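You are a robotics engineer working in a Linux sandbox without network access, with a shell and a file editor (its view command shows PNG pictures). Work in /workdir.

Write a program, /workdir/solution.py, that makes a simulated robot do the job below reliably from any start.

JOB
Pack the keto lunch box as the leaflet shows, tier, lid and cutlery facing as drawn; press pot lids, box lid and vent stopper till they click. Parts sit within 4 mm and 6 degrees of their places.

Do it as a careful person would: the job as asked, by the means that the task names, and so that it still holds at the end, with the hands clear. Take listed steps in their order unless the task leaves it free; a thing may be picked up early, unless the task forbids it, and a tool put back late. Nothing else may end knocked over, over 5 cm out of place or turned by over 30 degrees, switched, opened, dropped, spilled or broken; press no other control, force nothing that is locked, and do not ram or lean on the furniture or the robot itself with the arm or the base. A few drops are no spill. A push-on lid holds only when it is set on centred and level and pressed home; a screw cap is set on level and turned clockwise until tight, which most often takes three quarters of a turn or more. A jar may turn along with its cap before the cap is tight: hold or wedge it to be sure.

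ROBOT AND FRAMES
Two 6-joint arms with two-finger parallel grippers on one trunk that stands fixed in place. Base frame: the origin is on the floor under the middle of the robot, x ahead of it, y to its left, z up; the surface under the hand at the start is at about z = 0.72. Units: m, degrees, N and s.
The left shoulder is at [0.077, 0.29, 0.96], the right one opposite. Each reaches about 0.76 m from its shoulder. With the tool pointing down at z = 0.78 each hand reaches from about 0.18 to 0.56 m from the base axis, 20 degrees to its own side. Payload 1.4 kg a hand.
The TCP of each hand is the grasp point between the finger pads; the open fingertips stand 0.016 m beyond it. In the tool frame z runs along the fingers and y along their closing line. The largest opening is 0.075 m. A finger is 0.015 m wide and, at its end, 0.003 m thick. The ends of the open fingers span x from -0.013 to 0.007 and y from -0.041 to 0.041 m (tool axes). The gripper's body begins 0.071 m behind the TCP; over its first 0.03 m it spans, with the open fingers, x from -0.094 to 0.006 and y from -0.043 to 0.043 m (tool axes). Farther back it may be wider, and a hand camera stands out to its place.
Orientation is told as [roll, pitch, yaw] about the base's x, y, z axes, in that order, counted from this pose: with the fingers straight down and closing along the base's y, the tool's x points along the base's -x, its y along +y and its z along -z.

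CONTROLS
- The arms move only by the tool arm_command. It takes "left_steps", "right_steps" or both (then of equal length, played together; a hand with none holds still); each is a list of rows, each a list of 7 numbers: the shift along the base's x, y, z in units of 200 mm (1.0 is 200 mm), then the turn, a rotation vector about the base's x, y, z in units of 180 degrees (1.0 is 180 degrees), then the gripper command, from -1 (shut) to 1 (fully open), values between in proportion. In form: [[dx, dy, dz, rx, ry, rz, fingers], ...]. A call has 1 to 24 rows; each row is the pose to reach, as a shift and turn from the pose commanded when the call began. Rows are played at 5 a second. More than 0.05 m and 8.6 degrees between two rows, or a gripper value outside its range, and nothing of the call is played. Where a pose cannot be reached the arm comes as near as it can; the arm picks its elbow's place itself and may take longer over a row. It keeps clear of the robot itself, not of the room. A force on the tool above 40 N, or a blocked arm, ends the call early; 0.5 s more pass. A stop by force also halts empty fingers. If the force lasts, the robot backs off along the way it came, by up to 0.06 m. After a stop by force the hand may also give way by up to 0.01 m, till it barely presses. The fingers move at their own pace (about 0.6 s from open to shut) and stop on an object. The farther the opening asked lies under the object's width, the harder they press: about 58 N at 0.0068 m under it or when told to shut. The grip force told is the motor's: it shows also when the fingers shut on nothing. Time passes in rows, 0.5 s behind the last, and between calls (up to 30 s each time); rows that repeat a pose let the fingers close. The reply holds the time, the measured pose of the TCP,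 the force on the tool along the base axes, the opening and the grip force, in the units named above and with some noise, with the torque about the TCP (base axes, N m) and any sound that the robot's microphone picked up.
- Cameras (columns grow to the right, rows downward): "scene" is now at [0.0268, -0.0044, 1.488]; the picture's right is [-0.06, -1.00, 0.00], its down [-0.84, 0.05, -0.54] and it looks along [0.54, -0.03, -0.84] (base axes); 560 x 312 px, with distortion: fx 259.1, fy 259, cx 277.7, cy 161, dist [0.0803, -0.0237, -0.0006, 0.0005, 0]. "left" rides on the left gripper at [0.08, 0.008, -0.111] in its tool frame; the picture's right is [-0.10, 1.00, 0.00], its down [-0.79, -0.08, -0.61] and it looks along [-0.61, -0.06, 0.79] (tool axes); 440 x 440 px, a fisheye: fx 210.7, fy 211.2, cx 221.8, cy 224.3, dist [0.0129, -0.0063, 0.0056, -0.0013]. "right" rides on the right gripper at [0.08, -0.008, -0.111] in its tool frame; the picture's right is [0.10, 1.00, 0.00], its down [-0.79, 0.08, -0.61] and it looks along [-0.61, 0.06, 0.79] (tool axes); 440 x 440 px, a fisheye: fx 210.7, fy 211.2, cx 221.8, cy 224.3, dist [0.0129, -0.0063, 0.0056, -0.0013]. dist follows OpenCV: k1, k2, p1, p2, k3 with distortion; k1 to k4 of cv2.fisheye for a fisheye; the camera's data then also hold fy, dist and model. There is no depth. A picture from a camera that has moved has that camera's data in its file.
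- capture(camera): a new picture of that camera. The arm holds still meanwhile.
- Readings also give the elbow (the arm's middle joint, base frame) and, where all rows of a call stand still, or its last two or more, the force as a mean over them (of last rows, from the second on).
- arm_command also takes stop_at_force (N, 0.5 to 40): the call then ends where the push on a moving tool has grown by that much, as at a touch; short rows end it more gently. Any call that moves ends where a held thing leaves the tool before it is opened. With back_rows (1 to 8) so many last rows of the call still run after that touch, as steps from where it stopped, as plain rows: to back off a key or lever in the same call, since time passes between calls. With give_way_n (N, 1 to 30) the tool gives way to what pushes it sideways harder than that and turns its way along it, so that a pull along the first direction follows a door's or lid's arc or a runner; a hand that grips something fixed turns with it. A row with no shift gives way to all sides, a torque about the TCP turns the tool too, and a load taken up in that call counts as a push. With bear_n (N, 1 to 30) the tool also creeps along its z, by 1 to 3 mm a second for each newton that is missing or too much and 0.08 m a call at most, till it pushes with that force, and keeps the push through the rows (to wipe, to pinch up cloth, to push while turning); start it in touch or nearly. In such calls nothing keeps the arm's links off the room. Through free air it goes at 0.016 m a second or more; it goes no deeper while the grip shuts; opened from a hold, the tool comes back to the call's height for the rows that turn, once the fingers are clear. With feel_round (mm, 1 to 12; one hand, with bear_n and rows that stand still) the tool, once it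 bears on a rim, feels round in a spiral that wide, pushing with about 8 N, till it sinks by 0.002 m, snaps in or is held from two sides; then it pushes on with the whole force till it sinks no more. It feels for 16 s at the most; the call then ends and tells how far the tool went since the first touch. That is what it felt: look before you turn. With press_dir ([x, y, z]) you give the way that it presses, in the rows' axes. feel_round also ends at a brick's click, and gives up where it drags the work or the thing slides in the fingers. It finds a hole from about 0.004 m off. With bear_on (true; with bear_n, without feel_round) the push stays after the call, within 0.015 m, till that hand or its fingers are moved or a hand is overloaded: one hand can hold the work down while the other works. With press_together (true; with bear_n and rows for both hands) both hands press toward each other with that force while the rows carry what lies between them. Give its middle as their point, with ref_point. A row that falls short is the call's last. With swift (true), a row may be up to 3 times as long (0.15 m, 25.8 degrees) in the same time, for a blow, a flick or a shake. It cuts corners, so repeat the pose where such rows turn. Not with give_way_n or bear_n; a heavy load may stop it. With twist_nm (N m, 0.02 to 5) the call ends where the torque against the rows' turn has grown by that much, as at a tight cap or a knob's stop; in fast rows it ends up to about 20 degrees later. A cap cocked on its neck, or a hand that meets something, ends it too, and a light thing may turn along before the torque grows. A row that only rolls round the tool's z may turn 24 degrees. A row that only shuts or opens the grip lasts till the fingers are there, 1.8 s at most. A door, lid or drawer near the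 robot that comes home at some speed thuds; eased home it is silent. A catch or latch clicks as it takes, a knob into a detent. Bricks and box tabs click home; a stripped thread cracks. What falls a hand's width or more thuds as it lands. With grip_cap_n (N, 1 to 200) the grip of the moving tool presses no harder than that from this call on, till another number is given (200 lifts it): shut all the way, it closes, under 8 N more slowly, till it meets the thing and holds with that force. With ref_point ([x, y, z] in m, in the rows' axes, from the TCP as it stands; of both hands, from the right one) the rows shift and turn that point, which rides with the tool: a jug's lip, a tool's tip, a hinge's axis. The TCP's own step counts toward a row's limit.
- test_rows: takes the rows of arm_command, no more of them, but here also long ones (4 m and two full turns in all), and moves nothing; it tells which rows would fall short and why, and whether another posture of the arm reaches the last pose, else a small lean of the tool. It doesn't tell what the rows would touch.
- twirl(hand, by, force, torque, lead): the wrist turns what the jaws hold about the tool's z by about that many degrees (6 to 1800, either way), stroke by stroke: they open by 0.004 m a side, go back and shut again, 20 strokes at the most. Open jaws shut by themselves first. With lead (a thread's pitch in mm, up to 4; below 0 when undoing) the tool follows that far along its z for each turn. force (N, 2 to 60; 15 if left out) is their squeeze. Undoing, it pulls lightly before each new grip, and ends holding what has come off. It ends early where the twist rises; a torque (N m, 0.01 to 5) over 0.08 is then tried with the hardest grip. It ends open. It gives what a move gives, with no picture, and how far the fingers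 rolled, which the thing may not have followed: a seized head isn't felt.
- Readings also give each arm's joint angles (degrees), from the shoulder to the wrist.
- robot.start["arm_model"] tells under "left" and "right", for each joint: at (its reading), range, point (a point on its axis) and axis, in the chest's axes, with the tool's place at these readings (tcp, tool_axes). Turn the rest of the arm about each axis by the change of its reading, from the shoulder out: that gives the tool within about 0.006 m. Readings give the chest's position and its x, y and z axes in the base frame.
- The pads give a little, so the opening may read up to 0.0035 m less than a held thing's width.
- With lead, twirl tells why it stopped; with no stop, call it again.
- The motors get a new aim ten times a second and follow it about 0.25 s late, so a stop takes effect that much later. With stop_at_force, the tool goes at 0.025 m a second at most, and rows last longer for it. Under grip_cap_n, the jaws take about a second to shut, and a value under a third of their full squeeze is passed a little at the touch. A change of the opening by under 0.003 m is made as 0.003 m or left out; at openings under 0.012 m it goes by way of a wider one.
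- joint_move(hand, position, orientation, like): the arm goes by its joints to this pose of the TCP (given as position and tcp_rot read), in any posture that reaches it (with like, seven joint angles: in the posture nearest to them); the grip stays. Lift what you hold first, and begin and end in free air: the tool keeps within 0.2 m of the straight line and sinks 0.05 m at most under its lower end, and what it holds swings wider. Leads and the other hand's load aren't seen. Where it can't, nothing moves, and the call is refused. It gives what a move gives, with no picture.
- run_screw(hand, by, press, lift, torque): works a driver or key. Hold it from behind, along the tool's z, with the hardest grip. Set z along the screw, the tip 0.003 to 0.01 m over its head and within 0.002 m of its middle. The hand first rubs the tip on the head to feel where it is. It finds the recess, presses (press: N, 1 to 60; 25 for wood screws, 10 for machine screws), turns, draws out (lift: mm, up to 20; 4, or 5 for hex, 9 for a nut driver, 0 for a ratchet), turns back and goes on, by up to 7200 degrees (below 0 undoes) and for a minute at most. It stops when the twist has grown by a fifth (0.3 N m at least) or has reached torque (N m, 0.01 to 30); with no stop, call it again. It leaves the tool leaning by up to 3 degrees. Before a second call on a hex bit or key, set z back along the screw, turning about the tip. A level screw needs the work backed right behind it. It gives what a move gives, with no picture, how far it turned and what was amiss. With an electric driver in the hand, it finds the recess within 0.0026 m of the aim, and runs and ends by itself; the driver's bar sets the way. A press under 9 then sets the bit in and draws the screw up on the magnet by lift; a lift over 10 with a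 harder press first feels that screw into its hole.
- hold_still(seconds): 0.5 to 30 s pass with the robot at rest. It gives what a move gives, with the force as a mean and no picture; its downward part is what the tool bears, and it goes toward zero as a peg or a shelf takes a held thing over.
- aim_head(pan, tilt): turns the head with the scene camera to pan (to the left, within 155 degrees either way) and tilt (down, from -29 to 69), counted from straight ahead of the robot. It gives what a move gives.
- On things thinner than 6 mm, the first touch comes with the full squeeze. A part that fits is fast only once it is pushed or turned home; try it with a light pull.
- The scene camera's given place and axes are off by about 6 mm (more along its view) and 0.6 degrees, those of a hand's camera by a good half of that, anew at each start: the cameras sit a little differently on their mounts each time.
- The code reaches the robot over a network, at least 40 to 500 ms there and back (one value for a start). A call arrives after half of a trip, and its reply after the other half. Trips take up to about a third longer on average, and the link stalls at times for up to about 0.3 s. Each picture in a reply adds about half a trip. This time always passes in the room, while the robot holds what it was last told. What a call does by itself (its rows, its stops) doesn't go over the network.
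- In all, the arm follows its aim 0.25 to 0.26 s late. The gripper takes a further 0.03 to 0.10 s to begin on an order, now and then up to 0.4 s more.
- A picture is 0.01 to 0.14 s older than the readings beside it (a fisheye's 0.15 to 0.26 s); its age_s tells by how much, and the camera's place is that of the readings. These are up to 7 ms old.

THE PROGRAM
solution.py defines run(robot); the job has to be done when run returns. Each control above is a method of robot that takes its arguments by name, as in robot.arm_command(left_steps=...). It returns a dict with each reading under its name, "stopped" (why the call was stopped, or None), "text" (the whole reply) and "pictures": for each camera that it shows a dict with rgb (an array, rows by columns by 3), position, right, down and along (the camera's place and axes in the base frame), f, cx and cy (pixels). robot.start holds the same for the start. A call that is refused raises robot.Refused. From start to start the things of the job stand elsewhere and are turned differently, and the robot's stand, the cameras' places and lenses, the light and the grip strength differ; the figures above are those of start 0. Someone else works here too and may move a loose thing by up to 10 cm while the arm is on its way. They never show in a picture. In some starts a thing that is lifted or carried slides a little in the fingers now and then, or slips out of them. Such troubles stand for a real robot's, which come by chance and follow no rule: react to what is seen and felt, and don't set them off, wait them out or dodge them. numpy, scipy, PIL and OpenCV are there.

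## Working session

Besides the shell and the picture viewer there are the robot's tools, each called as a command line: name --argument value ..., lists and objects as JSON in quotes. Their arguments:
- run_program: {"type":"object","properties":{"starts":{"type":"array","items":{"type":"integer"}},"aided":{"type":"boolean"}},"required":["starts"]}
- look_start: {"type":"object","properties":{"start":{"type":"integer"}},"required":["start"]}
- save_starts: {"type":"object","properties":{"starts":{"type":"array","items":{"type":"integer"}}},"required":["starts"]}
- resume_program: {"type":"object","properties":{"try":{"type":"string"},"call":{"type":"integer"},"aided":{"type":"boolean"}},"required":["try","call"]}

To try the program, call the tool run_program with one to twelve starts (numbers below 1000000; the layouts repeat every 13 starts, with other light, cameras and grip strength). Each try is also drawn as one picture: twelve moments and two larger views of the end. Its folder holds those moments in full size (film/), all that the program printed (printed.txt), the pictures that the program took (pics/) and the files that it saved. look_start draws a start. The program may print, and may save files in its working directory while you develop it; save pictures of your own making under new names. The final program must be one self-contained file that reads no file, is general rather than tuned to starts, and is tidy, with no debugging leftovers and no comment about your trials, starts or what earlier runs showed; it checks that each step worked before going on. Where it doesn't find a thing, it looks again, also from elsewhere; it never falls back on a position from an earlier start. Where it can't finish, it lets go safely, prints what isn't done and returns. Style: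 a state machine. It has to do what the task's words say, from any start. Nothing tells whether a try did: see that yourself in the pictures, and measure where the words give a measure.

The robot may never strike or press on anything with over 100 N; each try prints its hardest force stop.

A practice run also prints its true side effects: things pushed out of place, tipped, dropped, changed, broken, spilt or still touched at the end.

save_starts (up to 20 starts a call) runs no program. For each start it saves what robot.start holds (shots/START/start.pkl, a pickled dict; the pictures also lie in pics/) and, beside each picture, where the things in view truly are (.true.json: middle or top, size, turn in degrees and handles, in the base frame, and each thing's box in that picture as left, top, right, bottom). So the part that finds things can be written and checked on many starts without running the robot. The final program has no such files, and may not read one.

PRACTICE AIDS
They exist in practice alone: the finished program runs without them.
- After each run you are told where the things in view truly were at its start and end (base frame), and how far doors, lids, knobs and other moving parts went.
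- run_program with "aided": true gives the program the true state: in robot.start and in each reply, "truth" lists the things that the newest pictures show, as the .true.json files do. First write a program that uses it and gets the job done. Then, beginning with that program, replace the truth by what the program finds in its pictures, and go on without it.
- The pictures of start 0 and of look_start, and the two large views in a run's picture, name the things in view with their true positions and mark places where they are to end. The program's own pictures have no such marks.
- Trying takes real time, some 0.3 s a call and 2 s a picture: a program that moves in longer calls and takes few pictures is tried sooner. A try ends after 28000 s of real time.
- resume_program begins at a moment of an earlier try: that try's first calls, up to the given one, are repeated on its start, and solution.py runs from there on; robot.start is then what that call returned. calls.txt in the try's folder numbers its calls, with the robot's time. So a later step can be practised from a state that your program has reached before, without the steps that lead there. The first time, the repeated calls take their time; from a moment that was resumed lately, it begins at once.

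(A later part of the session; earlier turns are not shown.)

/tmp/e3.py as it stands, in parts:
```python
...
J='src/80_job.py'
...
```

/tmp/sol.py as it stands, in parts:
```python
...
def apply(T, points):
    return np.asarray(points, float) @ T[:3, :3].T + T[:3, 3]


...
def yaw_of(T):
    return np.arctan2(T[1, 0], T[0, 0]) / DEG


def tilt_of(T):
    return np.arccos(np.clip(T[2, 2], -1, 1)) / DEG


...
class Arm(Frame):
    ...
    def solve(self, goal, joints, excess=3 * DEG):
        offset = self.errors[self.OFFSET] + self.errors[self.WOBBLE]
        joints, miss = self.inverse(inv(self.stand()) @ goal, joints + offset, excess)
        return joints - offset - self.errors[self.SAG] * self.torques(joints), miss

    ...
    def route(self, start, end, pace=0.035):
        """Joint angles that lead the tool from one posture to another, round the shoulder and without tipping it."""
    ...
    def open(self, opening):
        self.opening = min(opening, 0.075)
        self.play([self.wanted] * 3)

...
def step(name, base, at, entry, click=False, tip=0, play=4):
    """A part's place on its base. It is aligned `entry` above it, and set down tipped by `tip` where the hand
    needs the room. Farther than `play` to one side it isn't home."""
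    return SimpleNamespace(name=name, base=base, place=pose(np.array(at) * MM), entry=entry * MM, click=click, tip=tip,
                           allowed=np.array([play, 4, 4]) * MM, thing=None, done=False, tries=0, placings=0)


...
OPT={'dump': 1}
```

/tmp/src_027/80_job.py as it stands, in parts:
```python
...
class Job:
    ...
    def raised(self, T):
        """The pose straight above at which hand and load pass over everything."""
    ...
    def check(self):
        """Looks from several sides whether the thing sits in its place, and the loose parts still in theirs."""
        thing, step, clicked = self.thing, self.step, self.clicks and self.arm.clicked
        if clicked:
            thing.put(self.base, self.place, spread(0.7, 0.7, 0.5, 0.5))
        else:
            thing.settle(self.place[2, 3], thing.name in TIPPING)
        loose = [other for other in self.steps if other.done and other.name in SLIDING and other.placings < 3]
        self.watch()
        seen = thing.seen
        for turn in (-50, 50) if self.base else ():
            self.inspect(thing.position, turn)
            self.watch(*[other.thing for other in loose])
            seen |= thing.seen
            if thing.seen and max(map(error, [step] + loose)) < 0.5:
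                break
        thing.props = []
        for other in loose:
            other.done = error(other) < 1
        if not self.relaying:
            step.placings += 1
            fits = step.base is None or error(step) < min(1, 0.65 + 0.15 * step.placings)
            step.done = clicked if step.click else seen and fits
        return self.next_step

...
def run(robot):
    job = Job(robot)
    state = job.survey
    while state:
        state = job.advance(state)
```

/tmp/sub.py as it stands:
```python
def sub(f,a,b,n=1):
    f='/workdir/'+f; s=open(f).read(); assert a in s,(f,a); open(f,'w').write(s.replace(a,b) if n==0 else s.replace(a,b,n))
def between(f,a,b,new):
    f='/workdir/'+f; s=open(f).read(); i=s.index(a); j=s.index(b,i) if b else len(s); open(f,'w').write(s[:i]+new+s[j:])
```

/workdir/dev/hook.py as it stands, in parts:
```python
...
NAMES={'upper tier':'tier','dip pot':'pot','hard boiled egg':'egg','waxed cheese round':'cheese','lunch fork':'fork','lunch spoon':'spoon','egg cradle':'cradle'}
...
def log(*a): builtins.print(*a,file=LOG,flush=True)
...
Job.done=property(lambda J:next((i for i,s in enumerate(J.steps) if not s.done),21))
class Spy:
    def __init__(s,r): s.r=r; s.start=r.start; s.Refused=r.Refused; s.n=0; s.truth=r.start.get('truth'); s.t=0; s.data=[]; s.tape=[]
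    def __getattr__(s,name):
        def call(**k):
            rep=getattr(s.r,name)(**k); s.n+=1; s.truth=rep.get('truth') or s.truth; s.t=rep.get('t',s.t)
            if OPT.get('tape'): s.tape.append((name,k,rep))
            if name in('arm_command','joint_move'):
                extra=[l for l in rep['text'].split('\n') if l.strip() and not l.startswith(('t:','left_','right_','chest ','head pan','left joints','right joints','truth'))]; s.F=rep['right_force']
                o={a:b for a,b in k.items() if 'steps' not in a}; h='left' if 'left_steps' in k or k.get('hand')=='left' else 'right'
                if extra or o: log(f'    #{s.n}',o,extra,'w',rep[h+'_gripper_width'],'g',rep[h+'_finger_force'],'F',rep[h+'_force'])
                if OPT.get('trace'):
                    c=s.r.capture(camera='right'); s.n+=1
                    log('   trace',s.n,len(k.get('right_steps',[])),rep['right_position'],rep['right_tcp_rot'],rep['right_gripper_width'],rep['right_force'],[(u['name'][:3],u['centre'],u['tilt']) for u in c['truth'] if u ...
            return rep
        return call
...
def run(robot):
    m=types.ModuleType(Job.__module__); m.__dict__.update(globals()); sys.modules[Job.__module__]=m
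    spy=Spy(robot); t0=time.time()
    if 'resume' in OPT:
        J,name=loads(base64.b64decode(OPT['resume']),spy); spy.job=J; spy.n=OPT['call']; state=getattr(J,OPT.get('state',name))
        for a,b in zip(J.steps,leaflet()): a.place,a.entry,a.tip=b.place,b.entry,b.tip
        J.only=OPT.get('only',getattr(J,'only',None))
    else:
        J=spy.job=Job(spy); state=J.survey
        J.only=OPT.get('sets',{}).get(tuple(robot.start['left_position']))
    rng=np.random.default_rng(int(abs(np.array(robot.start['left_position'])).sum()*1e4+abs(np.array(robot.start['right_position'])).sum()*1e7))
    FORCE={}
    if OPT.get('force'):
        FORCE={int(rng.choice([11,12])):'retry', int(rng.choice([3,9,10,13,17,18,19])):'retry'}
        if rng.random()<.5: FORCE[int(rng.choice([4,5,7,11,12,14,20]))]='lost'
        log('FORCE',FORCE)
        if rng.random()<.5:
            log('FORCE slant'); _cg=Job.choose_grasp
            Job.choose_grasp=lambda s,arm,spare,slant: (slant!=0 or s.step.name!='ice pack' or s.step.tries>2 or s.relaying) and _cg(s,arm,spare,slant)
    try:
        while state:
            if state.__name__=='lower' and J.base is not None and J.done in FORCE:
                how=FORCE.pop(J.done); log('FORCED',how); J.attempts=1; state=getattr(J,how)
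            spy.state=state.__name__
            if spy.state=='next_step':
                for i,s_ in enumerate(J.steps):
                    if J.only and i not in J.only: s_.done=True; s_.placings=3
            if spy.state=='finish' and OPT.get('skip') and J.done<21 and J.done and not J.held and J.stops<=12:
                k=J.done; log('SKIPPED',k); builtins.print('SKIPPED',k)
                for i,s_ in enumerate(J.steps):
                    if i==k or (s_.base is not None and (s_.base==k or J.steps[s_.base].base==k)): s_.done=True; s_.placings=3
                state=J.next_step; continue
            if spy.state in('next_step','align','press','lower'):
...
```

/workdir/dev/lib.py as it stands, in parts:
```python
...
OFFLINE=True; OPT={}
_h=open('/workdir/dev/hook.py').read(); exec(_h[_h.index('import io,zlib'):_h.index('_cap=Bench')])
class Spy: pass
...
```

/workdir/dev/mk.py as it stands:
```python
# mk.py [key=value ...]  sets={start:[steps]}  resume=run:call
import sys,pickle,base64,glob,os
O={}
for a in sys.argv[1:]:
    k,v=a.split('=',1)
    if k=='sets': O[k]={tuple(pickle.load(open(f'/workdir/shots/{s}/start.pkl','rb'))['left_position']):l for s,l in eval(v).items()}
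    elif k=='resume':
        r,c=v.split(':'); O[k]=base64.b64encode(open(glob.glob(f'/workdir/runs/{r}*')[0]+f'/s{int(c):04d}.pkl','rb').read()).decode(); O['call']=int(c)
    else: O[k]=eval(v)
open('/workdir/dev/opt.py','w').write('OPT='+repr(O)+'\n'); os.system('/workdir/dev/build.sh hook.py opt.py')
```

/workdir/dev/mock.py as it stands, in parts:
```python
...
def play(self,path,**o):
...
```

```bash
cd /workdir && python3 - <<'E'
exec(open('/tmp/sub.py').read())
sub('src/80_job.py',"min(1, 0.65 + 0.15 * step.placings)","min(1, 0.5 + 0.2 * step.placings)")
f='dev/hook.py'
sub(f,"""        def call(**k):
            rep=getattr""","""        def call(**k):
            if DROP and name=='arm_command':
                n,w=DROP.pop()
                for r in next(v for a,v in k.items() if 'steps' in a)[n:]: r[6]=min(1,w/0.0375-1)
            rep=getattr""")
sub(f,"class Spy:","DROP=[]\nclass Spy:")
between(f,"        if rng.random()<.5:\n            log('FORCE slant')","    try:\n        while state","""    DROPS=[]
    if OPT.get('drop'):
        pool=OPT.get('pool',list(range(1,21))); DROPS=[int(i) for i in rng.choice(pool,OPT['drop'],replace=False)]; log('DROPS',sorted(DROPS))
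        if OPT.get('stat'): J.only=[0,1]+DROPS
    dropped=None
    def where(J):
        c=apply(J.thing.pose,Z*J.thing.shape.high[2]/2)
        return [(u['centre'],u['yaw'],u['tilt']) for u in spy.truth or [] if NAMES.get(u['name'],u['name'])==J.thing.name]
""")
sub(f,"            spy.state=state.__name__\n","""            if state.__name__=='carry' and J.done in DROPS:
                DROPS.remove(J.done); dropped=J.done; a=J.arm; n=int(rng.integers(1,4)); log('BEFORE',J.done,J.thing.name,where(J))
                path=a.route(a.wanted,a.solve(J.raised(a.pose),a.wanted)[0]); DROP.append((n,a.width+.014))
                try: a.play((path+path[-1:]*4)[:n+3])
                except Stopped: pass
                log('DROPPED',J.done,'row',n,'of',len(path),'height %.0f'%((J.thing.position-J.origin[:3,3])[2]*1e3)); state=J.recover; J.stops-=1; J.sought=0
            if dropped==J.done and spy.state=='seek':
                J.sought+=1; log('AFTER',J.done,J.thing.name,'truth',where(J),'belief',J.thing.known,apply(J.thing.pose,Z*J.thing.shape.high[2]/2)*1e3,'tilt %.0f yaw %.0f'%(tilt_of(J.thing.pose),yaw_of(J.thing.pose)))
            if OPT.get('stat') and dropped==J.done and J.done>1 and getattr(J,'sought',0) and (state.__name__ in('seek','approach','give_up')):
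                log('RESULT',J.done,J.thing.name,state.__name__); J.step.done=True; J.step.placings=3; state=J.next_step
            spy.state=state.__name__
""")
sub(f,"    spy=Spy(robot); t0","    spy=Spy(robot); spy.state=''; t0")
E
python3 dev/mk.py dump=1 drop=9 stat=1 skip=1 'pool=[1,2,3,4,5,6,7,9,11,12,13,14,15,16,18,19,20]' && sed -n '/^def run(robot):/,$p' dev/hook.py | head -60; cat dev/mock.py | head -60
```

```text
def run(robot):
    m=types.ModuleType(Job.__module__); m.__dict__.update(globals()); sys.modules[Job.__module__]=m
    spy=Spy(robot); spy.state=''; t0=time.time()
    if 'resume' in OPT:
        J,name=loads(base64.b64decode(OPT['resume']),spy); spy.job=J; spy.n=OPT['call']; state=getattr(J,OPT.get('state',name))
        for a,b in zip(J.steps,leaflet()): a.place,a.entry,a.tip=b.place,b.entry,b.tip
        J.only=OPT.get('only',getattr(J,'only',None))
    else:
        J=spy.job=Job(spy); state=J.survey
        J.only=OPT.get('sets',{}).get(tuple(robot.start['left_position']))
    rng=np.random.default_rng(int(abs(np.array(robot.start['left_position'])).sum()*1e4+abs(np.array(robot.start['right_position'])).sum()*1e7))
    FORCE={}
    if OPT.get('force'):
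        FORCE={int(rng.choice([11,12])):'retry', int(rng.choice([3,9,10,13,17,18,19])):'retry'}
        if rng.random()<.5: FORCE[int(rng.choice([4,5,7,11,12,14,20]))]='lost'
        log('FORCE',FORCE)
    DROPS=[]
    if OPT.get('drop'):
        pool=OPT.get('pool',list(range(1,21))); DROPS=[int(i) for i in rng.choice(pool,OPT['drop'],replace=False)]; log('DROPS',sorted(DROPS))
        if OPT.get('stat'): J.only=[0,1]+DROPS
    dropped=None
    def where(J):
        c=apply(J.thing.pose,Z*J.thing.shape.high[2]/2)
        return [(u['centre'],u['yaw'],u['tilt']) for u in spy.truth or [] if NAMES.get(u['name'],u['name'])==J.thing.name]
    try:
        while state:
            if state.__name__=='lower' and J.base is not None and J.done in FORCE:
                how=FORCE.pop(J.done); log('FORCED',how); J.attempts=1; state=getattr(J,how)
            if state.__name__=='carry' and J.done in DROPS:
                DROPS.remove(J.done); dropped=J.done; a=J.arm; n=int(rng.integers(1,4)); log('BEFORE',J.done,J.thing.name,where(J))
                path=a.route(a.wanted,a.solve(J.raised(a.pose),a.wanted)[0]); DROP.append((n,a.width+.014))
                try: a.play((path+path[-1:]*4)[:n+3])
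                except Stopped: pass
                log('DROPPED',J.done,'row',n,'of',len(path),'height %.0f'%((J.thing.position-J.origin[:3,3])[2]*1e3)); state=J.recover; J.stops-=1; J.sought=0
            if dropped==J.done and spy.state=='seek':
                J.sought+=1; log('AFTER',J.done,J.thing.name,'truth',where(J),'belief',J.thing.known,apply(J.thing.pose,Z*J.thing.shape.high[2]/2)*1e3,'tilt %.0f yaw %.0f'%(tilt_of(J.thing.pose),yaw_of(J.thing.pose)))
            if OPT.get('stat') and dropped==J.done and J.done>1 and getattr(J,'sought',0) and (state.__name__ in('seek','approach','give_up')):
                log('RESULT',J.done,J.thing.name,state.__name__); J.step.done=True; J.step.placings=3; state=J.next_step
            spy.state=state.__name__
            if spy.state=='next_step':
                for i,s_ in enumerate(J.steps):
                    if J.only and i not in J.only: s_.done=True; s_.placings=3
            if spy.state=='finish' and OPT.get('skip') and J.done<21 and J.done and not J.held and J.stops<=12:
                k=J.done; log('SKIPPED',k); builtins.print('SKIPPED',k)
                for i,s_ in enumerate(J.steps):
                    if i==k or (s_.base is not None and (s_.base==k or J.steps[s_.base].base==k)): s_.done=True; s_.placings=3
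                state=J.next_step; continue
            if spy.state in('next_step','align','press','lower'):
                open(f's{spy.n:04d}.pkl','wb').write(dumps((J,spy.state)))
                if J.done>=OPT.get('stop',99): break
            log(f'{spy.state} {J.done} {J.thing.name if J.thing else ""} #{spy.n} t={spy.t:.0f} real={time.time()-t0:.0f}')
            state=J.advance(state)
            if spy.state=='survey': report(J,spy)
            if spy.state=='check': log('  errors',' '.join(f'{i}:{error(s_):.2f}' for i,s_ in enumerate(J.steps) if s_.thing and s_.base is not None and s_.thing.parent and (s_ is J.step or s_.name in SLIDING)))
            if spy.state=='check' and spy.truth:
                for t in spy.truth:
                    if NAMES.get(t['name'],t['name'])==J.thing.name and norm(np.array(t['centre'])-J.thing.position)<.08: log('  truth',t['centre'],t['foot_top_z'],t['yaw'],t['tilt'])
            if spy.state=='plan' and J.grasp is not None:
                T=J.taking; U=J.goal@J.grasp
                log('  grasp',J.arm.side,'lean %.0f'%np.degrees(np.arcsin(-T[2,0])),'yaw %.0f -> %.0f'%(wrap(yaw_of(T)+180),wrap(yaw_of(U)+180)),T[:3,3]*1e3,U[:3,3]*1e3)
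"""kinematic mock: python3 mock.py layouts... [v]"""
from lib import *
V='v' in sys.argv
Job.done=property(lambda J:next((i for i,s in enumerate(J.steps) if not s.done),21))
def skip(J): s=J.steps[J.done]; s.done=True; s.placings=3
def play(self,path,**o):
    J=self.job; J.calls+=(len(path)+23)//24; J.rows+=len(path)
    for q in path:
        self.wanted=self.ordered=self.joints=q; self.correct(0); T=self.pose
        lee=self.leeway(q); J.worst['lee']=min(J.worst.get('lee',1),lee)
        J.worst['lim']=min(J.worst.get('lim',9),np.minimum(q-self.limits[:,0],self.limits[:,1]-q).min()/DEG/1e3)
        if len(path)!=24 or q is path[-1]:
            r=J.bench.room(apply(T,np.vstack(hand_points(self.width))),[J.thing]); J.worst['room']=min(J.worst.get('room',1),r)
            if r<-.0005 and 'w' in sys.argv: print('   ',J.state,round(r*1e3,1),T[:3,3]*1e3,self.width,[t.name for t in J.bench.known if t is not J.thing and J.bench.room(apply(T,np.vstack(hand_points(self.width))),[u for u in J.bench.known if u is not t])<0])
            if J.held and J.state in('carry',):
                if J.thing.position[2]>.76: J.worst['load']=min(J.worst.get('load',1),J.bench.room(apply(J.thing.pose,J.thing.shape.edges[::3,:3]),[J.thing])); J.worst['tilt']=min(J.worst.get('tilt',0),-tilt_of(J.thing.pose)/1e3)
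    w=GRIPS[J.thing.name].width if J.thing else 0
    self.width=max(self.opening,w); self.squeeze=99; self.reply={**self.reply,self.side+'_force':[0,0,40]}
Arm.play=play; Arm.press=lambda s,*a:setattr(s,'clicked',True)
def look(self,arm,*s,**k):
    self.job.calls+=1; self.job.pics+=1
    for t in self.things: t.shown,t.match=99,1
Arm.land=lambda s,g,*a:s.glide(g,12,.8)
Bench.look=look; Bench.face=lambda *a:None
_sh=Arm.shut
def make(i):
    J=Job(start_of(i)); J.bench.job=J; J.calls=J.rows=J.pics=0; J.worst={}
    W=true_world(i)
    for t in J.bench.things:
        k=next(k for k,(n,T) in enumerate(W) if n==t.name); t.put(None,W.pop(k)[1],np.zeros(6)); t.known=True
    for a in J.bench.arms.values(): a.job=J; a.move(J.PARKS[a.side])
    return J
if __name__=='__main__':
  for i in [int(a) for a in sys.argv[1:] if a.isdigit()]:
    J=make(i); state=J.next_step; t0=time.time(); line=''
    if 'up' in sys.argv: only=[0]+list(range(13,21))
    elif 'low' in sys.argv: only=range(7)
    else: only=range(21)
    while state:
        J.state=state.__name__
        while J.state=='next_step' and J.done<21 and J.done not in only: skip(J)
        if J.state=='seek': print(i,'NO PLAN',J.done,J.thing.name); J.thing.known=True; skip(J); state=J.next_step; continue
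        state=state()
        if J.state=='plan' and state==J.approach:
            T=J.thing.pose@J.grasp; U=J.setting(J.goal)@J.grasp; a=J.arm; J.worst={}
            line='%2d %2d %-13s %s lean %3.0f g(%4.0f %4.0f) yaw %4.0f>%4.0f j6 %4.0f>%4.0f'%(i,J.done,J.thing.name,a.side[0],np.degrees(np.arcsin(-T[2,0])),*apply(J.grasp,PINCH)[:2]*1e3,wrap(yaw_of(T)+180),wrap(yaw_of(U)+180),a.posture(T)[5]/DEG,a.posture(U)[5]/DEG)+(' at %s'%(J.goal[:2,3]*1e3).round() if not J.base else '')
        if J.state=='check':
            w={k:round(v*1e3) for k,v in J.worst.items()}
            if V or w['room']<1 or w['lee']<8 or w.get('load',9)<3: print(line,' '.join(f'{k} {v}' for k,v in w.items()))
    print(i,'calls',J.calls,'pics',J.pics,'rows',J.rows,'cpu %.0f'%(time.time()-t0))
```

run_program --starts '[62,69,37,40,45,47,53,63,64,65,67,73]' --aided true

```text
start 62: the program ran to its end; ended at 886 s after 255 calls; force stops 0; side effects: none; picture: runs/028_start62/film.png
truly, at the start (base frame, m): upper tier middle [0.539, 0.214, 0.752], turned 5.0 degrees; dip pot middle [0.56, -0.394, 0.748], turned -90.0 degrees; hard boiled egg middle [0.56, -0.242, 0.758], turned -90.0 degrees; hard boiled egg middle [0.56, -0.318, 0.758], turned -90.0 degrees; dip pot middle [0.56, -0.47, 0.748], turned -90.0 degrees; waxed cheese round middle [0.637, -0.242, 0.737], turned -90.0 degrees; waxed cheese round middle [0.637, -0.318, 0.737], turned -90.0 degrees; almond cup middle [0.475, -0.56, 0.742], turned -90.0 degrees; lunch fork middle [0.388, 0.028, 0.739], turned -90.0 degrees; lunch spoon middle [0.388, -0.128, 0.739], turned -90.0 degrees; divider middle [0.446, 0.002, 0.758], turned -90.0 degrees; divider middle [0.486, 0.002, 0.758], turned -90.0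 degrees; ice pack middle [0.475, -0.442, 0.737], turned 0.0 degrees; egg cradle middle [0.474, -0.28, 0.752], turned 0.0 degrees; olive cup middle [0.555, -0.56, 0.742], turned -90.0 degrees; blueberry cup middle [0.635, -0.56, 0.742], turned -90.0 degrees
truly, at the end (base frame, m): upper tier middle [0.539, 0.214, 0.752], turned 5.0 degrees; dip pot middle [0.555, -0.393, 0.748], turned -90.0 degrees; hard boiled egg middle [0.56, -0.242, 0.758], turned -90.0 degrees; hard boiled egg middle [0.56, -0.318, 0.758], turned -90.0 degrees; dip pot middle [0.551, -0.467, 0.748], turned -90.0 degrees; waxed cheese round middle [0.637, -0.242, 0.737], turned -90.0 degrees; waxed cheese round middle [0.628, -0.318, 0.737], turned -90.0 degrees; almond cup middle [0.47, -0.556, 0.742], turned -90.0 degrees; lunch fork middle [0.387, 0.028, 0.739], turned -90.0 degrees; lunch spoon middle [0.384, -0.129, 0.739], turned -88.0 degrees; divider middle [0.44, 0.001, 0.772], turned -90.0 degrees; divider middle [0.518, -0.007, 0.733], turned -90.0 degrees; ice pack middle [0.467, -0.441, 0.737], turned 0.0 degrees; egg cradle middle [0.34, -0.374, 0.748], turned -90.0 degrees; olive cup middle [0.545, -0.556, 0.742], turned -90.0 degrees; blueberry cup middle [0.635, -0.56, 0.742], turned -90.0 degrees
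done 21 real 1554

start 69: the program ran to its end; ended at 871 s after 246 calls; force stops 0; side effects: none; picture: runs/028_start69/film.png
truly, at the start (base frame, m): upper tier middle [0.543, 0.211, 0.752], turned -5.0 degrees; dip pot middle [0.551, -0.397, 0.748], turned -90.0 degrees; hard boiled egg middle [0.551, -0.245, 0.758], turned -90.0 degrees; hard boiled egg middle [0.551, -0.321, 0.758], turned -90.0 degrees; dip pot middle [0.551, -0.473, 0.748], turned -90.0 degrees; waxed cheese round middle [0.628, -0.245, 0.737], turned -90.0 degrees; waxed cheese round middle [0.628, -0.321, 0.737], turned -90.0 degrees; almond cup middle [0.465, -0.563, 0.742], turned -90.0 degrees; lunch fork middle [0.388, 0.028, 0.739], turned -90.0 degrees; lunch spoon middle [0.388, -0.128, 0.739], turned -90.0 degrees; divider middle [0.446, 0.002, 0.758], turned -90.0 degrees; divider middle [0.486, 0.002, 0.758], turned -90.0 degrees; ice pack middle [0.466, -0.445, 0.737], turned 0.0 degrees; egg cradle middle [0.465, -0.283, 0.752], turned 0.0 degrees; olive cup middle [0.545, -0.563, 0.742], turned -90.0 degrees; blueberry cup middle [0.625, -0.563, 0.742], turned -90.0 degrees
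truly, at the end (base frame, m): upper tier middle [0.536, 0.215, 0.752], turned -5.0 degrees; dip pot middle [0.545, -0.395, 0.748], turned -90.0 degrees; hard boiled egg middle [0.551, -0.245, 0.758], turned -90.0 degrees; hard boiled egg middle [0.551, -0.321, 0.758], turned -90.0 degrees; dip pot middle [0.551, -0.473, 0.748], turned -90.0 degrees; waxed cheese round middle [0.628, -0.245, 0.737], turned -90.0 degrees; waxed cheese round middle [0.617, -0.321, 0.737], turned -90.0 degrees; almond cup middle [0.465, -0.563, 0.742], turned -90.0 degrees; lunch fork middle [0.388, 0.028, 0.739], turned -90.0 degrees; lunch spoon middle [0.388, -0.128, 0.739], turned -90.0 degrees; divider middle [0.41, 0.0, 0.744], turned -90.0 degrees; divider middle [0.513, 0.002, 0.734], turned -90.0 degrees; ice pack middle [0.456, -0.442, 0.737], turned 0.0 degrees; egg cradle middle [0.333, -0.375, 0.748], turned -90.0 degrees; olive cup middle [0.531, -0.556, 0.742], turned -90.0 degrees; blueberry cup middle [0.613, -0.559, 0.742], turned -91.0 degrees
done 21 real 1688

start 37: the program ran to its end; ended at 862 s after 240 calls; force stops 0; side effects: none; picture: runs/028_start37/film.png
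truly, at the start (base frame, m): upper tier middle [0.562, 0.21, 0.752], turned -2.0 degrees; dip pot middle [0.56, -0.394, 0.748], turned -90.0 degrees; hard boiled egg middle [0.56, -0.242, 0.758], turned -90.0 degrees; hard boiled egg middle [0.56, -0.318, 0.758], turned -90.0 degrees; dip pot middle [0.56, -0.47, 0.748], turned -90.0 degrees; waxed cheese round middle [0.637, -0.242, 0.737], turned -90.0 degrees; waxed cheese round middle [0.637, -0.318, 0.737], turned -90.0 degrees; almond cup middle [0.475, -0.56, 0.742], turned -90.0 degrees; lunch fork middle [0.388, 0.028, 0.739], turned -90.0 degrees; lunch spoon middle [0.388, -0.128, 0.739], turned -90.0 degrees; divider middle [0.446, 0.002, 0.758], turned -90.0 degrees; divider middle [0.486, 0.002, 0.758], turned -90.0 degrees; ice pack middle [0.475, -0.442, 0.737], turned 0.0 degrees; egg cradle middle [0.474, -0.28, 0.752], turned 0.0 degrees; olive cup middle [0.555, -0.56, 0.742], turned -90.0 degrees; blueberry cup middle [0.635, -0.56, 0.742], turned -90.0 degrees
truly, at the end (base frame, m): upper tier middle [0.553, 0.213, 0.752], turned -2.0 degrees; dip pot middle [0.55, -0.392, 0.748], turned -90.0 degrees; hard boiled egg middle [0.56, -0.242, 0.758], turned -90.0 degrees; hard boiled egg middle [0.563, -0.319, 0.757], turned -88.0 degrees; dip pot middle [0.56, -0.47, 0.748], turned -90.0 degrees; waxed cheese round middle [0.637, -0.242, 0.737], turned -90.0 degrees; waxed cheese round middle [0.637, -0.318, 0.737], turned -90.0 degrees; almond cup middle [0.475, -0.56, 0.742], turned -90.0 degrees; lunch fork middle [0.388, 0.028, 0.739], turned -90.0 degrees; lunch spoon middle [0.386, -0.131, 0.739], turned -87.0 degrees; divider middle [0.453, -0.009, 0.743], turned -84.0 degrees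; divider middle [0.489, 0.003, 0.758], turned -90.0 degrees; ice pack middle [0.475, -0.442, 0.737], turned 0.0 degrees; egg cradle middle [0.34, -0.37, 0.748], turned -90.0 degrees; olive cup middle [0.555, -0.56, 0.742], turned -90.0 degrees; blueberry cup middle [0.625, -0.555, 0.742], turned -90.0 degrees
done 21 real 1647

start 40: the program ran to its end; ended at 1190 s after 315 calls; force stops 0; side effects: none; picture: runs/028_start40/film.png
truly, at the start (base frame, m): upper tier middle [0.566, 0.215, 0.752], turned -9.0 degrees; dip pot middle [0.56, -0.394, 0.748], turned -90.0 degrees; hard boiled egg middle [0.56, -0.242, 0.758], turned -90.0 degrees; hard boiled egg middle [0.56, -0.318, 0.758], turned -90.0 degrees; dip pot middle [0.56, -0.47, 0.748], turned -90.0 degrees; waxed cheese round middle [0.637, -0.242, 0.737], turned -90.0 degrees; waxed cheese round middle [0.637, -0.318, 0.737], turned -90.0 degrees; almond cup middle [0.475, -0.56, 0.742], turned -90.0 degrees; lunch fork middle [0.388, 0.028, 0.739], turned -90.0 degrees; lunch spoon middle [0.388, -0.128, 0.739], turned -90.0 degrees; divider middle [0.446, 0.002, 0.758], turned -90.0 degrees; divider middle [0.486, 0.002, 0.758], turned -90.0 degrees; ice pack middle [0.475, -0.442, 0.737], turned 0.0 degrees; egg cradle middle [0.474, -0.28, 0.752], turned 0.0 degrees; olive cup middle [0.555, -0.56, 0.742], turned -90.0 degrees; blueberry cup middle [0.635, -0.56, 0.742], turned -90.0 degrees
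truly, at the end (base frame, m): upper tier middle [0.566, 0.215, 0.752], turned -9.0 degrees; dip pot middle [0.521, -0.366, 0.748], turned -93.0 degrees; hard boiled egg middle [0.56, -0.242, 0.758], turned -90.0 degrees; hard boiled egg middle [0.563, -0.315, 0.758], turned -69.0 degrees; dip pot middle [0.56, -0.47, 0.748], turned -90.0 degrees; waxed cheese round middle [0.637, -0.242, 0.737], turned -90.0 degrees; waxed cheese round middle [0.637, -0.318, 0.737], turned -90.0 degrees; almond cup middle [0.47, -0.558, 0.742], turned -90.0 degrees; lunch fork middle [0.287, 0.037, 0.724], turned -116.0 degrees; lunch spoon middle [0.393, -0.131, 0.741], turned -106.0 degrees; divider middle [0.338, 0.006, 0.73], turned -121.0 degrees; divider middle [0.486, 0.003, 0.758], turned -90.0 degrees; ice pack middle [0.475, -0.442, 0.737], turned 0.0 degrees; egg cradle middle [0.333, -0.379, 0.748], turned -91.0 degrees; olive cup middle [0.544, -0.556, 0.742], turned -91.0 degrees; blueberry cup middle [0.624, -0.557, 0.742], turned -89.0 degrees
done 21 real 2022

start 45: the program ran to its end; ended at 896 s after 250 calls; force stops 0; side effects: none; picture: runs/028_start45/film.png
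truly, at the start (base frame, m): upper tier middle [0.52, 0.214, 0.752], turned -7.0 degrees; dip pot middle [0.553, -0.399, 0.748], turned -91.0 degrees; hard boiled egg middle [0.556, -0.247, 0.758], turned -91.0 degrees; hard boiled egg middle [0.554, -0.323, 0.758], turned -91.0 degrees; dip pot middle [0.551, -0.475, 0.748], turned -91.0 degrees; waxed cheese round middle [0.633, -0.249, 0.737], turned -91.0 degrees; waxed cheese round middle [0.631, -0.325, 0.737], turned -91.0 degrees; almond cup middle [0.464, -0.563, 0.742], turned -91.0 degrees; lunch fork middle [0.388, 0.028, 0.739], turned -90.0 degrees; lunch spoon middle [0.388, -0.128, 0.739], turned -90.0 degrees; divider middle [0.446, 0.003, 0.758], turned -90.0 degrees; divider middle [0.486, 0.003, 0.758], turned -90.0 degrees; ice pack middle [0.466, -0.445, 0.737], turned -1.0 degrees; egg cradle middle [0.469, -0.283, 0.752], turned -1.0 degrees; olive cup middle [0.544, -0.565, 0.742], turned -91.0 degrees; blueberry cup middle [0.623, -0.567, 0.742], turned -91.0 degrees
truly, at the end (base frame, m): upper tier middle [0.504, 0.217, 0.752], turned -7.0 degrees; dip pot middle [0.543, -0.396, 0.748], turned -91.0 degrees; hard boiled egg middle [0.56, -0.246, 0.758], turned -91.0 degrees; hard boiled egg middle [0.559, -0.323, 0.758], turned -87.0 degrees; dip pot middle [0.551, -0.475, 0.748], turned -91.0 degrees; waxed cheese round middle [0.633, -0.249, 0.737], turned -91.0 degrees; waxed cheese round middle [0.631, -0.325, 0.737], turned -91.0 degrees; almond cup middle [0.464, -0.563, 0.742], turned -91.0 degrees; lunch fork middle [0.39, 0.028, 0.739], turned -91.0 degrees; lunch spoon middle [0.388, -0.128, 0.739], turned -91.0 degrees; divider middle [0.436, 0.008, 0.741], turned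 -91.0 degrees; divider middle [0.492, -0.004, 0.758], turned -91.0 degrees; ice pack middle [0.466, -0.445, 0.737], turned -1.0 degrees; egg cradle middle [0.331, -0.374, 0.748], turned -90.0 degrees; olive cup middle [0.537, -0.56, 0.742], turned -91.0 degrees; blueberry cup middle [0.614, -0.563, 0.742], turned -92.0 degrees
done 21 real 1760

start 47: the program ran to its end; ended at 985 s after 255 calls; force stops 0; side effects: none; picture: runs/028_start47/film.png
truly, at the start (base frame, m): upper tier middle [0.54, 0.201, 0.752], turned -1.0 degrees; dip pot middle [0.527, -0.401, 0.748], turned -86.0 degrees; hard boiled egg middle [0.518, -0.249, 0.758], turned -86.0 degrees; hard boiled egg middle [0.522, -0.325, 0.758], turned -86.0 degrees; dip pot middle [0.532, -0.477, 0.748], turned -86.0 degrees; waxed cheese round middle [0.595, -0.245, 0.737], turned -86.0 degrees; waxed cheese round middle [0.599, -0.32, 0.737], turned -86.0 degrees; almond cup middle [0.452, -0.572, 0.742], turned -86.0 degrees; lunch fork middle [0.388, 0.028, 0.739], turned -90.0 degrees; lunch spoon middle [0.388, -0.128, 0.739], turned -90.0 degrees; divider middle [0.446, 0.003, 0.758], turned -90.0 degrees; divider middle [0.486, 0.003, 0.758], turned -90.0 degrees; ice pack middle [0.445, -0.454, 0.737], turned 4.0 degrees; egg cradle middle [0.434, -0.293, 0.752], turned 4.0 degrees; olive cup middle [0.532, -0.567, 0.742], turned -86.0 degrees; blueberry cup middle [0.612, -0.562, 0.742], turned -86.0 degrees
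truly, at the end (base frame, m): upper tier middle [0.54, 0.201, 0.752], turned -1.0 degrees; dip pot middle [0.52, -0.4, 0.748], turned -87.0 degrees; hard boiled egg middle [0.52, -0.249, 0.757], turned -87.0 degrees; hard boiled egg middle [0.526, -0.323, 0.757], turned -93.0 degrees; dip pot middle [0.532, -0.477, 0.748], turned -86.0 degrees; waxed cheese round middle [0.595, -0.245, 0.737], turned -86.0 degrees; waxed cheese round middle [0.599, -0.32, 0.737], turned -86.0 degrees; almond cup middle [0.446, -0.567, 0.742], turned -86.0 degrees; lunch fork middle [0.413, 0.024, 0.735], turned -99.0 degrees; lunch spoon middle [0.388, -0.128, 0.739], turned -90.0 degrees; divider middle [0.467, 0.002, 0.761], turned -90.0 degrees; divider middle [0.489, 0.003, 0.758], turned -90.0 degrees; ice pack middle [0.436, -0.449, 0.737], turned 3.0 degrees; egg cradle middle [0.297, -0.389, 0.748], turned -90.0 degrees; olive cup middle [0.528, -0.564, 0.742], turned -86.0 degrees; blueberry cup middle [0.612, -0.562, 0.742], turned -86.0 degrees
SKIPPED 12
done 21 real 1879

start 53: the program ran to its end; ended at 845 s after 240 calls; force stops 0; side effects: none; picture: runs/028_start53/film.png
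truly, at the start (base frame, m): upper tier middle [0.566, 0.215, 0.752], turned -9.0 degrees; dip pot middle [0.56, -0.394, 0.748], turned -90.0 degrees; hard boiled egg middle [0.56, -0.242, 0.758], turned -90.0 degrees; hard boiled egg middle [0.56, -0.318, 0.758], turned -90.0 degrees; dip pot middle [0.56, -0.47, 0.748], turned -90.0 degrees; waxed cheese round middle [0.637, -0.242, 0.737], turned -90.0 degrees; waxed cheese round middle [0.637, -0.318, 0.737], turned -90.0 degrees; almond cup middle [0.475, -0.56, 0.742], turned -90.0 degrees; lunch fork middle [0.388, 0.028, 0.739], turned -90.0 degrees; lunch spoon middle [0.388, -0.128, 0.739], turned -90.0 degrees; divider middle [0.446, 0.002, 0.758], turned -90.0 degrees; divider middle [0.486, 0.002, 0.758], turned -90.0 degrees; ice pack middle [0.475, -0.442, 0.737], turned 0.0 degrees; egg cradle middle [0.474, -0.28, 0.752], turned 0.0 degrees; olive cup middle [0.555, -0.56, 0.742], turned -90.0 degrees; blueberry cup middle [0.635, -0.56, 0.742], turned -90.0 degrees
truly, at the end (base frame, m): upper tier middle [0.566, 0.215, 0.752], turned -9.0 degrees; dip pot middle [0.55, -0.393, 0.748], turned -90.0 degrees; hard boiled egg middle [0.562, -0.242, 0.757], turned -93.0 degrees; hard boiled egg middle [0.564, -0.318, 0.758], turned -90.0 degrees; dip pot middle [0.543, -0.463, 0.748], turned -90.0 degrees; waxed cheese round middle [0.637, -0.242, 0.737], turned -90.0 degrees; waxed cheese round middle [0.637, -0.318, 0.737], turned -90.0 degrees; almond cup middle [0.466, -0.555, 0.742], turned -90.0 degrees; lunch fork middle [0.388, 0.028, 0.739], turned -90.0 degrees; lunch spoon middle [0.385, -0.13, 0.739], turned -89.0 degrees; divider middle [0.444, -0.017, 0.743], turned -95.0 degrees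; divider middle [0.485, 0.003, 0.758], turned -90.0 degrees; ice pack middle [0.475, -0.442, 0.737], turned 0.0 degrees; egg cradle middle [0.336, -0.375, 0.748], turned -90.0 degrees; olive cup middle [0.555, -0.56, 0.742], turned -90.0 degrees; blueberry cup middle [0.635, -0.56, 0.742], turned -90.0 degrees
done 21 real 1489

start 63: the program ran to its end; ended at 946 s after 288 calls; force stops 0; side effects: none; picture: runs/028_start63/film.png
truly, at the start (base frame, m): upper tier middle [0.562, 0.21, 0.752], turned -2.0 degrees; dip pot middle [0.56, -0.394, 0.748], turned -90.0 degrees; hard boiled egg middle [0.56, -0.242, 0.758], turned -90.0 degrees; hard boiled egg middle [0.56, -0.318, 0.758], turned -90.0 degrees; dip pot middle [0.56, -0.47, 0.748], turned -90.0 degrees; waxed cheese round middle [0.637, -0.242, 0.737], turned -90.0 degrees; waxed cheese round middle [0.637, -0.318, 0.737], turned -90.0 degrees; almond cup middle [0.475, -0.56, 0.742], turned -90.0 degrees; lunch fork middle [0.388, 0.028, 0.739], turned -90.0 degrees; lunch spoon middle [0.388, -0.128, 0.739], turned -90.0 degrees; divider middle [0.446, 0.002, 0.758], turned -90.0 degrees; divider middle [0.486, 0.002, 0.758], turned -90.0 degrees; ice pack middle [0.475, -0.442, 0.737], turned 0.0 degrees; egg cradle middle [0.474, -0.28, 0.752], turned 0.0 degrees; olive cup middle [0.555, -0.56, 0.742], turned -90.0 degrees; blueberry cup middle [0.635, -0.56, 0.742], turned -90.0 degrees
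truly, at the end (base frame, m): upper tier middle [0.562, 0.21, 0.752], turned -2.0 degrees; dip pot middle [0.568, -0.415, 0.748], turned -87.0 degrees; hard boiled egg middle [0.56, -0.242, 0.758], turned -90.0 degrees; hard boiled egg middle [0.56, -0.318, 0.758], turned -90.0 degrees; dip pot middle [0.559, -0.471, 0.748], turned -90.0 degrees; waxed cheese round middle [0.637, -0.242, 0.737], turned -90.0 degrees; waxed cheese round middle [0.637, -0.318, 0.737], turned -90.0 degrees; almond cup middle [0.475, -0.56, 0.742], turned -90.0 degrees; lunch fork middle [0.341, 0.011, 0.724], turned -84.0 degrees; lunch spoon middle [0.388, -0.129, 0.739], turned -84.0 degrees; divider middle [0.408, -0.005, 0.736], turned -87.0 degrees; divider middle [0.485, -0.001, 0.758], turned -90.0 degrees; ice pack middle [0.475, -0.442, 0.737], turned 0.0 degrees; egg cradle middle [0.336, -0.374, 0.748], turned -90.0 degrees; olive cup middle [0.553, -0.559, 0.742], turned -90.0 degrees; blueberry cup middle [0.623, -0.558, 0.742], turned -89.0 degrees
done 21 real 1680

start 64: the program ran to its end; ended at 928 s after 265 calls; force stops 0; side effects: none; picture: runs/028_start64/film.png
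truly, at the start (base frame, m): upper tier middle [0.55, 0.204, 0.752], turned -1.0 degrees; dip pot middle [0.566, -0.401, 0.748], turned -91.0 degrees; hard boiled egg middle [0.569, -0.249, 0.758], turned -91.0 degrees; hard boiled egg middle [0.567, -0.325, 0.758], turned -91.0 degrees; dip pot middle [0.564, -0.477, 0.748], turned -91.0 degrees; waxed cheese round middle [0.646, -0.251, 0.737], turned -91.0 degrees; waxed cheese round middle [0.644, -0.327, 0.737], turned -91.0 degrees; almond cup middle [0.478, -0.565, 0.742], turned -91.0 degrees; lunch fork middle [0.388, 0.028, 0.739], turned -90.0 degrees; lunch spoon middle [0.388, -0.128, 0.739], turned -90.0 degrees; divider middle [0.446, 0.002, 0.758], turned -90.0 degrees; divider middle [0.486, 0.002, 0.758], turned -90.0 degrees; ice pack middle [0.48, -0.447, 0.737], turned -1.0 degrees; egg cradle middle [0.482, -0.285, 0.752], turned -1.0 degrees; olive cup middle [0.558, -0.567, 0.742], turned -91.0 degrees; blueberry cup middle [0.638, -0.568, 0.742], turned -91.0 degrees
truly, at the end (base frame, m): upper tier middle [0.536, 0.209, 0.752], turned -1.0 degrees; dip pot middle [0.56, -0.399, 0.748], turned -91.0 degrees; hard boiled egg middle [0.569, -0.249, 0.758], turned -91.0 degrees; hard boiled egg middle [0.572, -0.325, 0.758], turned -89.0 degrees; dip pot middle [0.564, -0.477, 0.748], turned -91.0 degrees; waxed cheese round middle [0.646, -0.251, 0.737], turned -91.0 degrees; waxed cheese round middle [0.644, -0.327, 0.737], turned -91.0 degrees; almond cup middle [0.478, -0.565, 0.742], turned -91.0 degrees; lunch fork middle [0.388, 0.028, 0.739], turned -90.0 degrees; lunch spoon middle [0.388, -0.128, 0.739], turned -90.0 degrees; divider middle [0.453, -0.012, 0.744], turned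 -92.0 degrees; divider middle [0.453, -0.012, 0.748], turned -90.0 degrees; ice pack middle [0.472, -0.444, 0.737], turned -1.0 degrees; egg cradle middle [0.33, -0.376, 0.748], turned -91.0 degrees; olive cup middle [0.558, -0.567, 0.742], turned -91.0 degrees; blueberry cup middle [0.629, -0.567, 0.742], turned -92.0 degrees
done 21 real 1686

start 65: the program ran to its end; ended at 884 s after 241 calls; force stops 0; side effects: none; picture: runs/028_start65/film.png
truly, at the start (base frame, m): upper tier middle [0.549, 0.213, 0.752], turned -5.0 degrees; dip pot middle [0.56, -0.394, 0.748], turned -90.0 degrees; hard boiled egg middle [0.56, -0.242, 0.758], turned -90.0 degrees; hard boiled egg middle [0.56, -0.318, 0.758], turned -90.0 degrees; dip pot middle [0.56, -0.47, 0.748], turned -90.0 degrees; waxed cheese round middle [0.637, -0.242, 0.737], turned -90.0 degrees; waxed cheese round middle [0.637, -0.318, 0.737], turned -90.0 degrees; almond cup middle [0.475, -0.56, 0.742], turned -90.0 degrees; lunch fork middle [0.388, 0.028, 0.739], turned -90.0 degrees; lunch spoon middle [0.388, -0.128, 0.739], turned -90.0 degrees; divider middle [0.446, 0.002, 0.758], turned -90.0 degrees; divider middle [0.486, 0.002, 0.758], turned -90.0 degrees; ice pack middle [0.475, -0.442, 0.737], turned 0.0 degrees; egg cradle middle [0.474, -0.28, 0.752], turned 0.0 degrees; olive cup middle [0.555, -0.56, 0.742], turned -90.0 degrees; blueberry cup middle [0.635, -0.56, 0.742], turned -90.0 degrees
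truly, at the end (base frame, m): upper tier middle [0.549, 0.213, 0.752], turned -5.0 degrees; dip pot middle [0.549, -0.392, 0.748], turned -90.0 degrees; hard boiled egg middle [0.56, -0.242, 0.758], turned -90.0 degrees; hard boiled egg middle [0.563, -0.319, 0.757], turned -96.0 degrees; dip pot middle [0.549, -0.467, 0.748], turned -91.0 degrees; waxed cheese round middle [0.637, -0.242, 0.737], turned -90.0 degrees; waxed cheese round middle [0.63, -0.316, 0.737], turned -90.0 degrees; almond cup middle [0.464, -0.554, 0.742], turned -90.0 degrees; lunch fork middle [0.388, 0.028, 0.739], turned -90.0 degrees; lunch spoon middle [0.388, -0.128, 0.739], turned -90.0 degrees; divider middle [0.433, -0.01, 0.741], turned -90.0 degrees; divider middle [0.489, 0.003, 0.758], turned -90.0 degrees; ice pack middle [0.475, -0.442, 0.737], turned 0.0 degrees; egg cradle middle [0.33, -0.372, 0.748], turned -90.0 degrees; olive cup middle [0.555, -0.56, 0.742], turned -90.0 degrees; blueberry cup middle [0.635, -0.56, 0.742], turned -90.0 degrees
done 21 real 1590

start 67: the program ran to its end; ended at 960 s after 244 calls; force stops 0; side effects: none; picture: runs/028_start67/film.png
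truly, at the start (base frame, m): upper tier middle [0.575, 0.214, 0.752], turned 6.0 degrees; dip pot middle [0.56, -0.394, 0.748], turned -90.0 degrees; hard boiled egg middle [0.56, -0.242, 0.758], turned -90.0 degrees; hard boiled egg middle [0.56, -0.318, 0.758], turned -90.0 degrees; dip pot middle [0.56, -0.47, 0.748], turned -90.0 degrees; waxed cheese round middle [0.637, -0.242, 0.737], turned -90.0 degrees; waxed cheese round middle [0.637, -0.318, 0.737], turned -90.0 degrees; almond cup middle [0.475, -0.56, 0.742], turned -90.0 degrees; lunch fork middle [0.388, 0.028, 0.739], turned -90.0 degrees; lunch spoon middle [0.388, -0.128, 0.739], turned -90.0 degrees; divider middle [0.446, 0.002, 0.758], turned -90.0 degrees; divider middle [0.486, 0.002, 0.758], turned -90.0 degrees; ice pack middle [0.475, -0.442, 0.737], turned 0.0 degrees; egg cradle middle [0.474, -0.28, 0.752], turned 0.0 degrees; olive cup middle [0.555, -0.56, 0.742], turned -90.0 degrees; blueberry cup middle [0.635, -0.56, 0.742], turned -90.0 degrees
truly, at the end (base frame, m): upper tier middle [0.564, 0.217, 0.752], turned 6.0 degrees; dip pot middle [0.55, -0.392, 0.748], turned -90.0 degrees; hard boiled egg middle [0.56, -0.242, 0.758], turned -90.0 degrees; hard boiled egg middle [0.56, -0.318, 0.758], turned -90.0 degrees; dip pot middle [0.56, -0.47, 0.748], turned -90.0 degrees; waxed cheese round middle [0.637, -0.242, 0.737], turned -90.0 degrees; waxed cheese round middle [0.632, -0.319, 0.737], turned -90.0 degrees; almond cup middle [0.47, -0.556, 0.742], turned -90.0 degrees; lunch fork middle [0.384, 0.023, 0.739], turned -88.0 degrees; lunch spoon middle [0.388, -0.128, 0.739], turned -90.0 degrees; divider middle [0.433, -0.008, 0.758], turned -90.0 degrees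; divider middle [0.486, 0.003, 0.758], turned -90.0 degrees; ice pack middle [0.467, -0.44, 0.737], turned 0.0 degrees; egg cradle middle [0.328, -0.376, 0.748], turned -91.0 degrees; olive cup middle [0.547, -0.558, 0.742], turned -90.0 degrees; blueberry cup middle [0.635, -0.56, 0.742], turned -90.0 degrees
done 21 real 1753

start 73: the program ran to its end; ended at 875 s after 252 calls; force stops 0; side effects: none; picture: runs/028_start73/film.png
truly, at the start (base frame, m): upper tier middle [0.54, 0.2, 0.752], turned -1.0 degrees; dip pot middle [0.527, -0.401, 0.748], turned -87.0 degrees; hard boiled egg middle [0.518, -0.25, 0.758], turned -87.0 degrees; hard boiled egg middle [0.522, -0.325, 0.758], turned -87.0 degrees; dip pot middle [0.532, -0.477, 0.748], turned -87.0 degrees; waxed cheese round middle [0.595, -0.245, 0.737], turned -87.0 degrees; waxed cheese round middle [0.599, -0.321, 0.737], turned -87.0 degrees; almond cup middle [0.452, -0.572, 0.742], turned -87.0 degrees; lunch fork middle [0.388, 0.028, 0.739], turned -90.0 degrees; lunch spoon middle [0.388, -0.128, 0.739], turned -90.0 degrees; divider middle [0.446, 0.002, 0.758], turned -90.0 degrees; divider middle [0.486, 0.002, 0.758], turned -90.0 degrees; ice pack middle [0.445, -0.454, 0.737], turned 3.0 degrees; egg cradle middle [0.434, -0.293, 0.752], turned 3.0 degrees; olive cup middle [0.532, -0.567, 0.742], turned -87.0 degrees; blueberry cup middle [0.612, -0.562, 0.742], turned -87.0 degrees
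truly, at the end (base frame, m): upper tier middle [0.54, 0.2, 0.752], turned -1.0 degrees; dip pot middle [0.524, -0.401, 0.748], turned -87.0 degrees; hard boiled egg middle [0.518, -0.25, 0.758], turned -87.0 degrees; hard boiled egg middle [0.521, -0.324, 0.757], turned -91.0 degrees; dip pot middle [0.532, -0.477, 0.748], turned -87.0 degrees; waxed cheese round middle [0.595, -0.245, 0.737], turned -87.0 degrees; waxed cheese round middle [0.599, -0.321, 0.737], turned -87.0 degrees; almond cup middle [0.452, -0.572, 0.742], turned -87.0 degrees; lunch fork middle [0.388, 0.028, 0.739], turned -90.0 degrees; lunch spoon middle [0.375, -0.119, 0.734], turned -129.0 degrees; divider middle [0.467, -0.013, 0.761], turned -90.0 degrees; divider middle [0.489, 0.003, 0.758], turned -90.0 degrees; ice pack middle [0.438, -0.451, 0.737], turned 3.0 degrees; egg cradle middle [0.294, -0.376, 0.748], turned -90.0 degrees; olive cup middle [0.522, -0.563, 0.742], turned -86.0 degrees; blueberry cup middle [0.598, -0.555, 0.742], turned -87.0 degrees
done 21 real 1560
```

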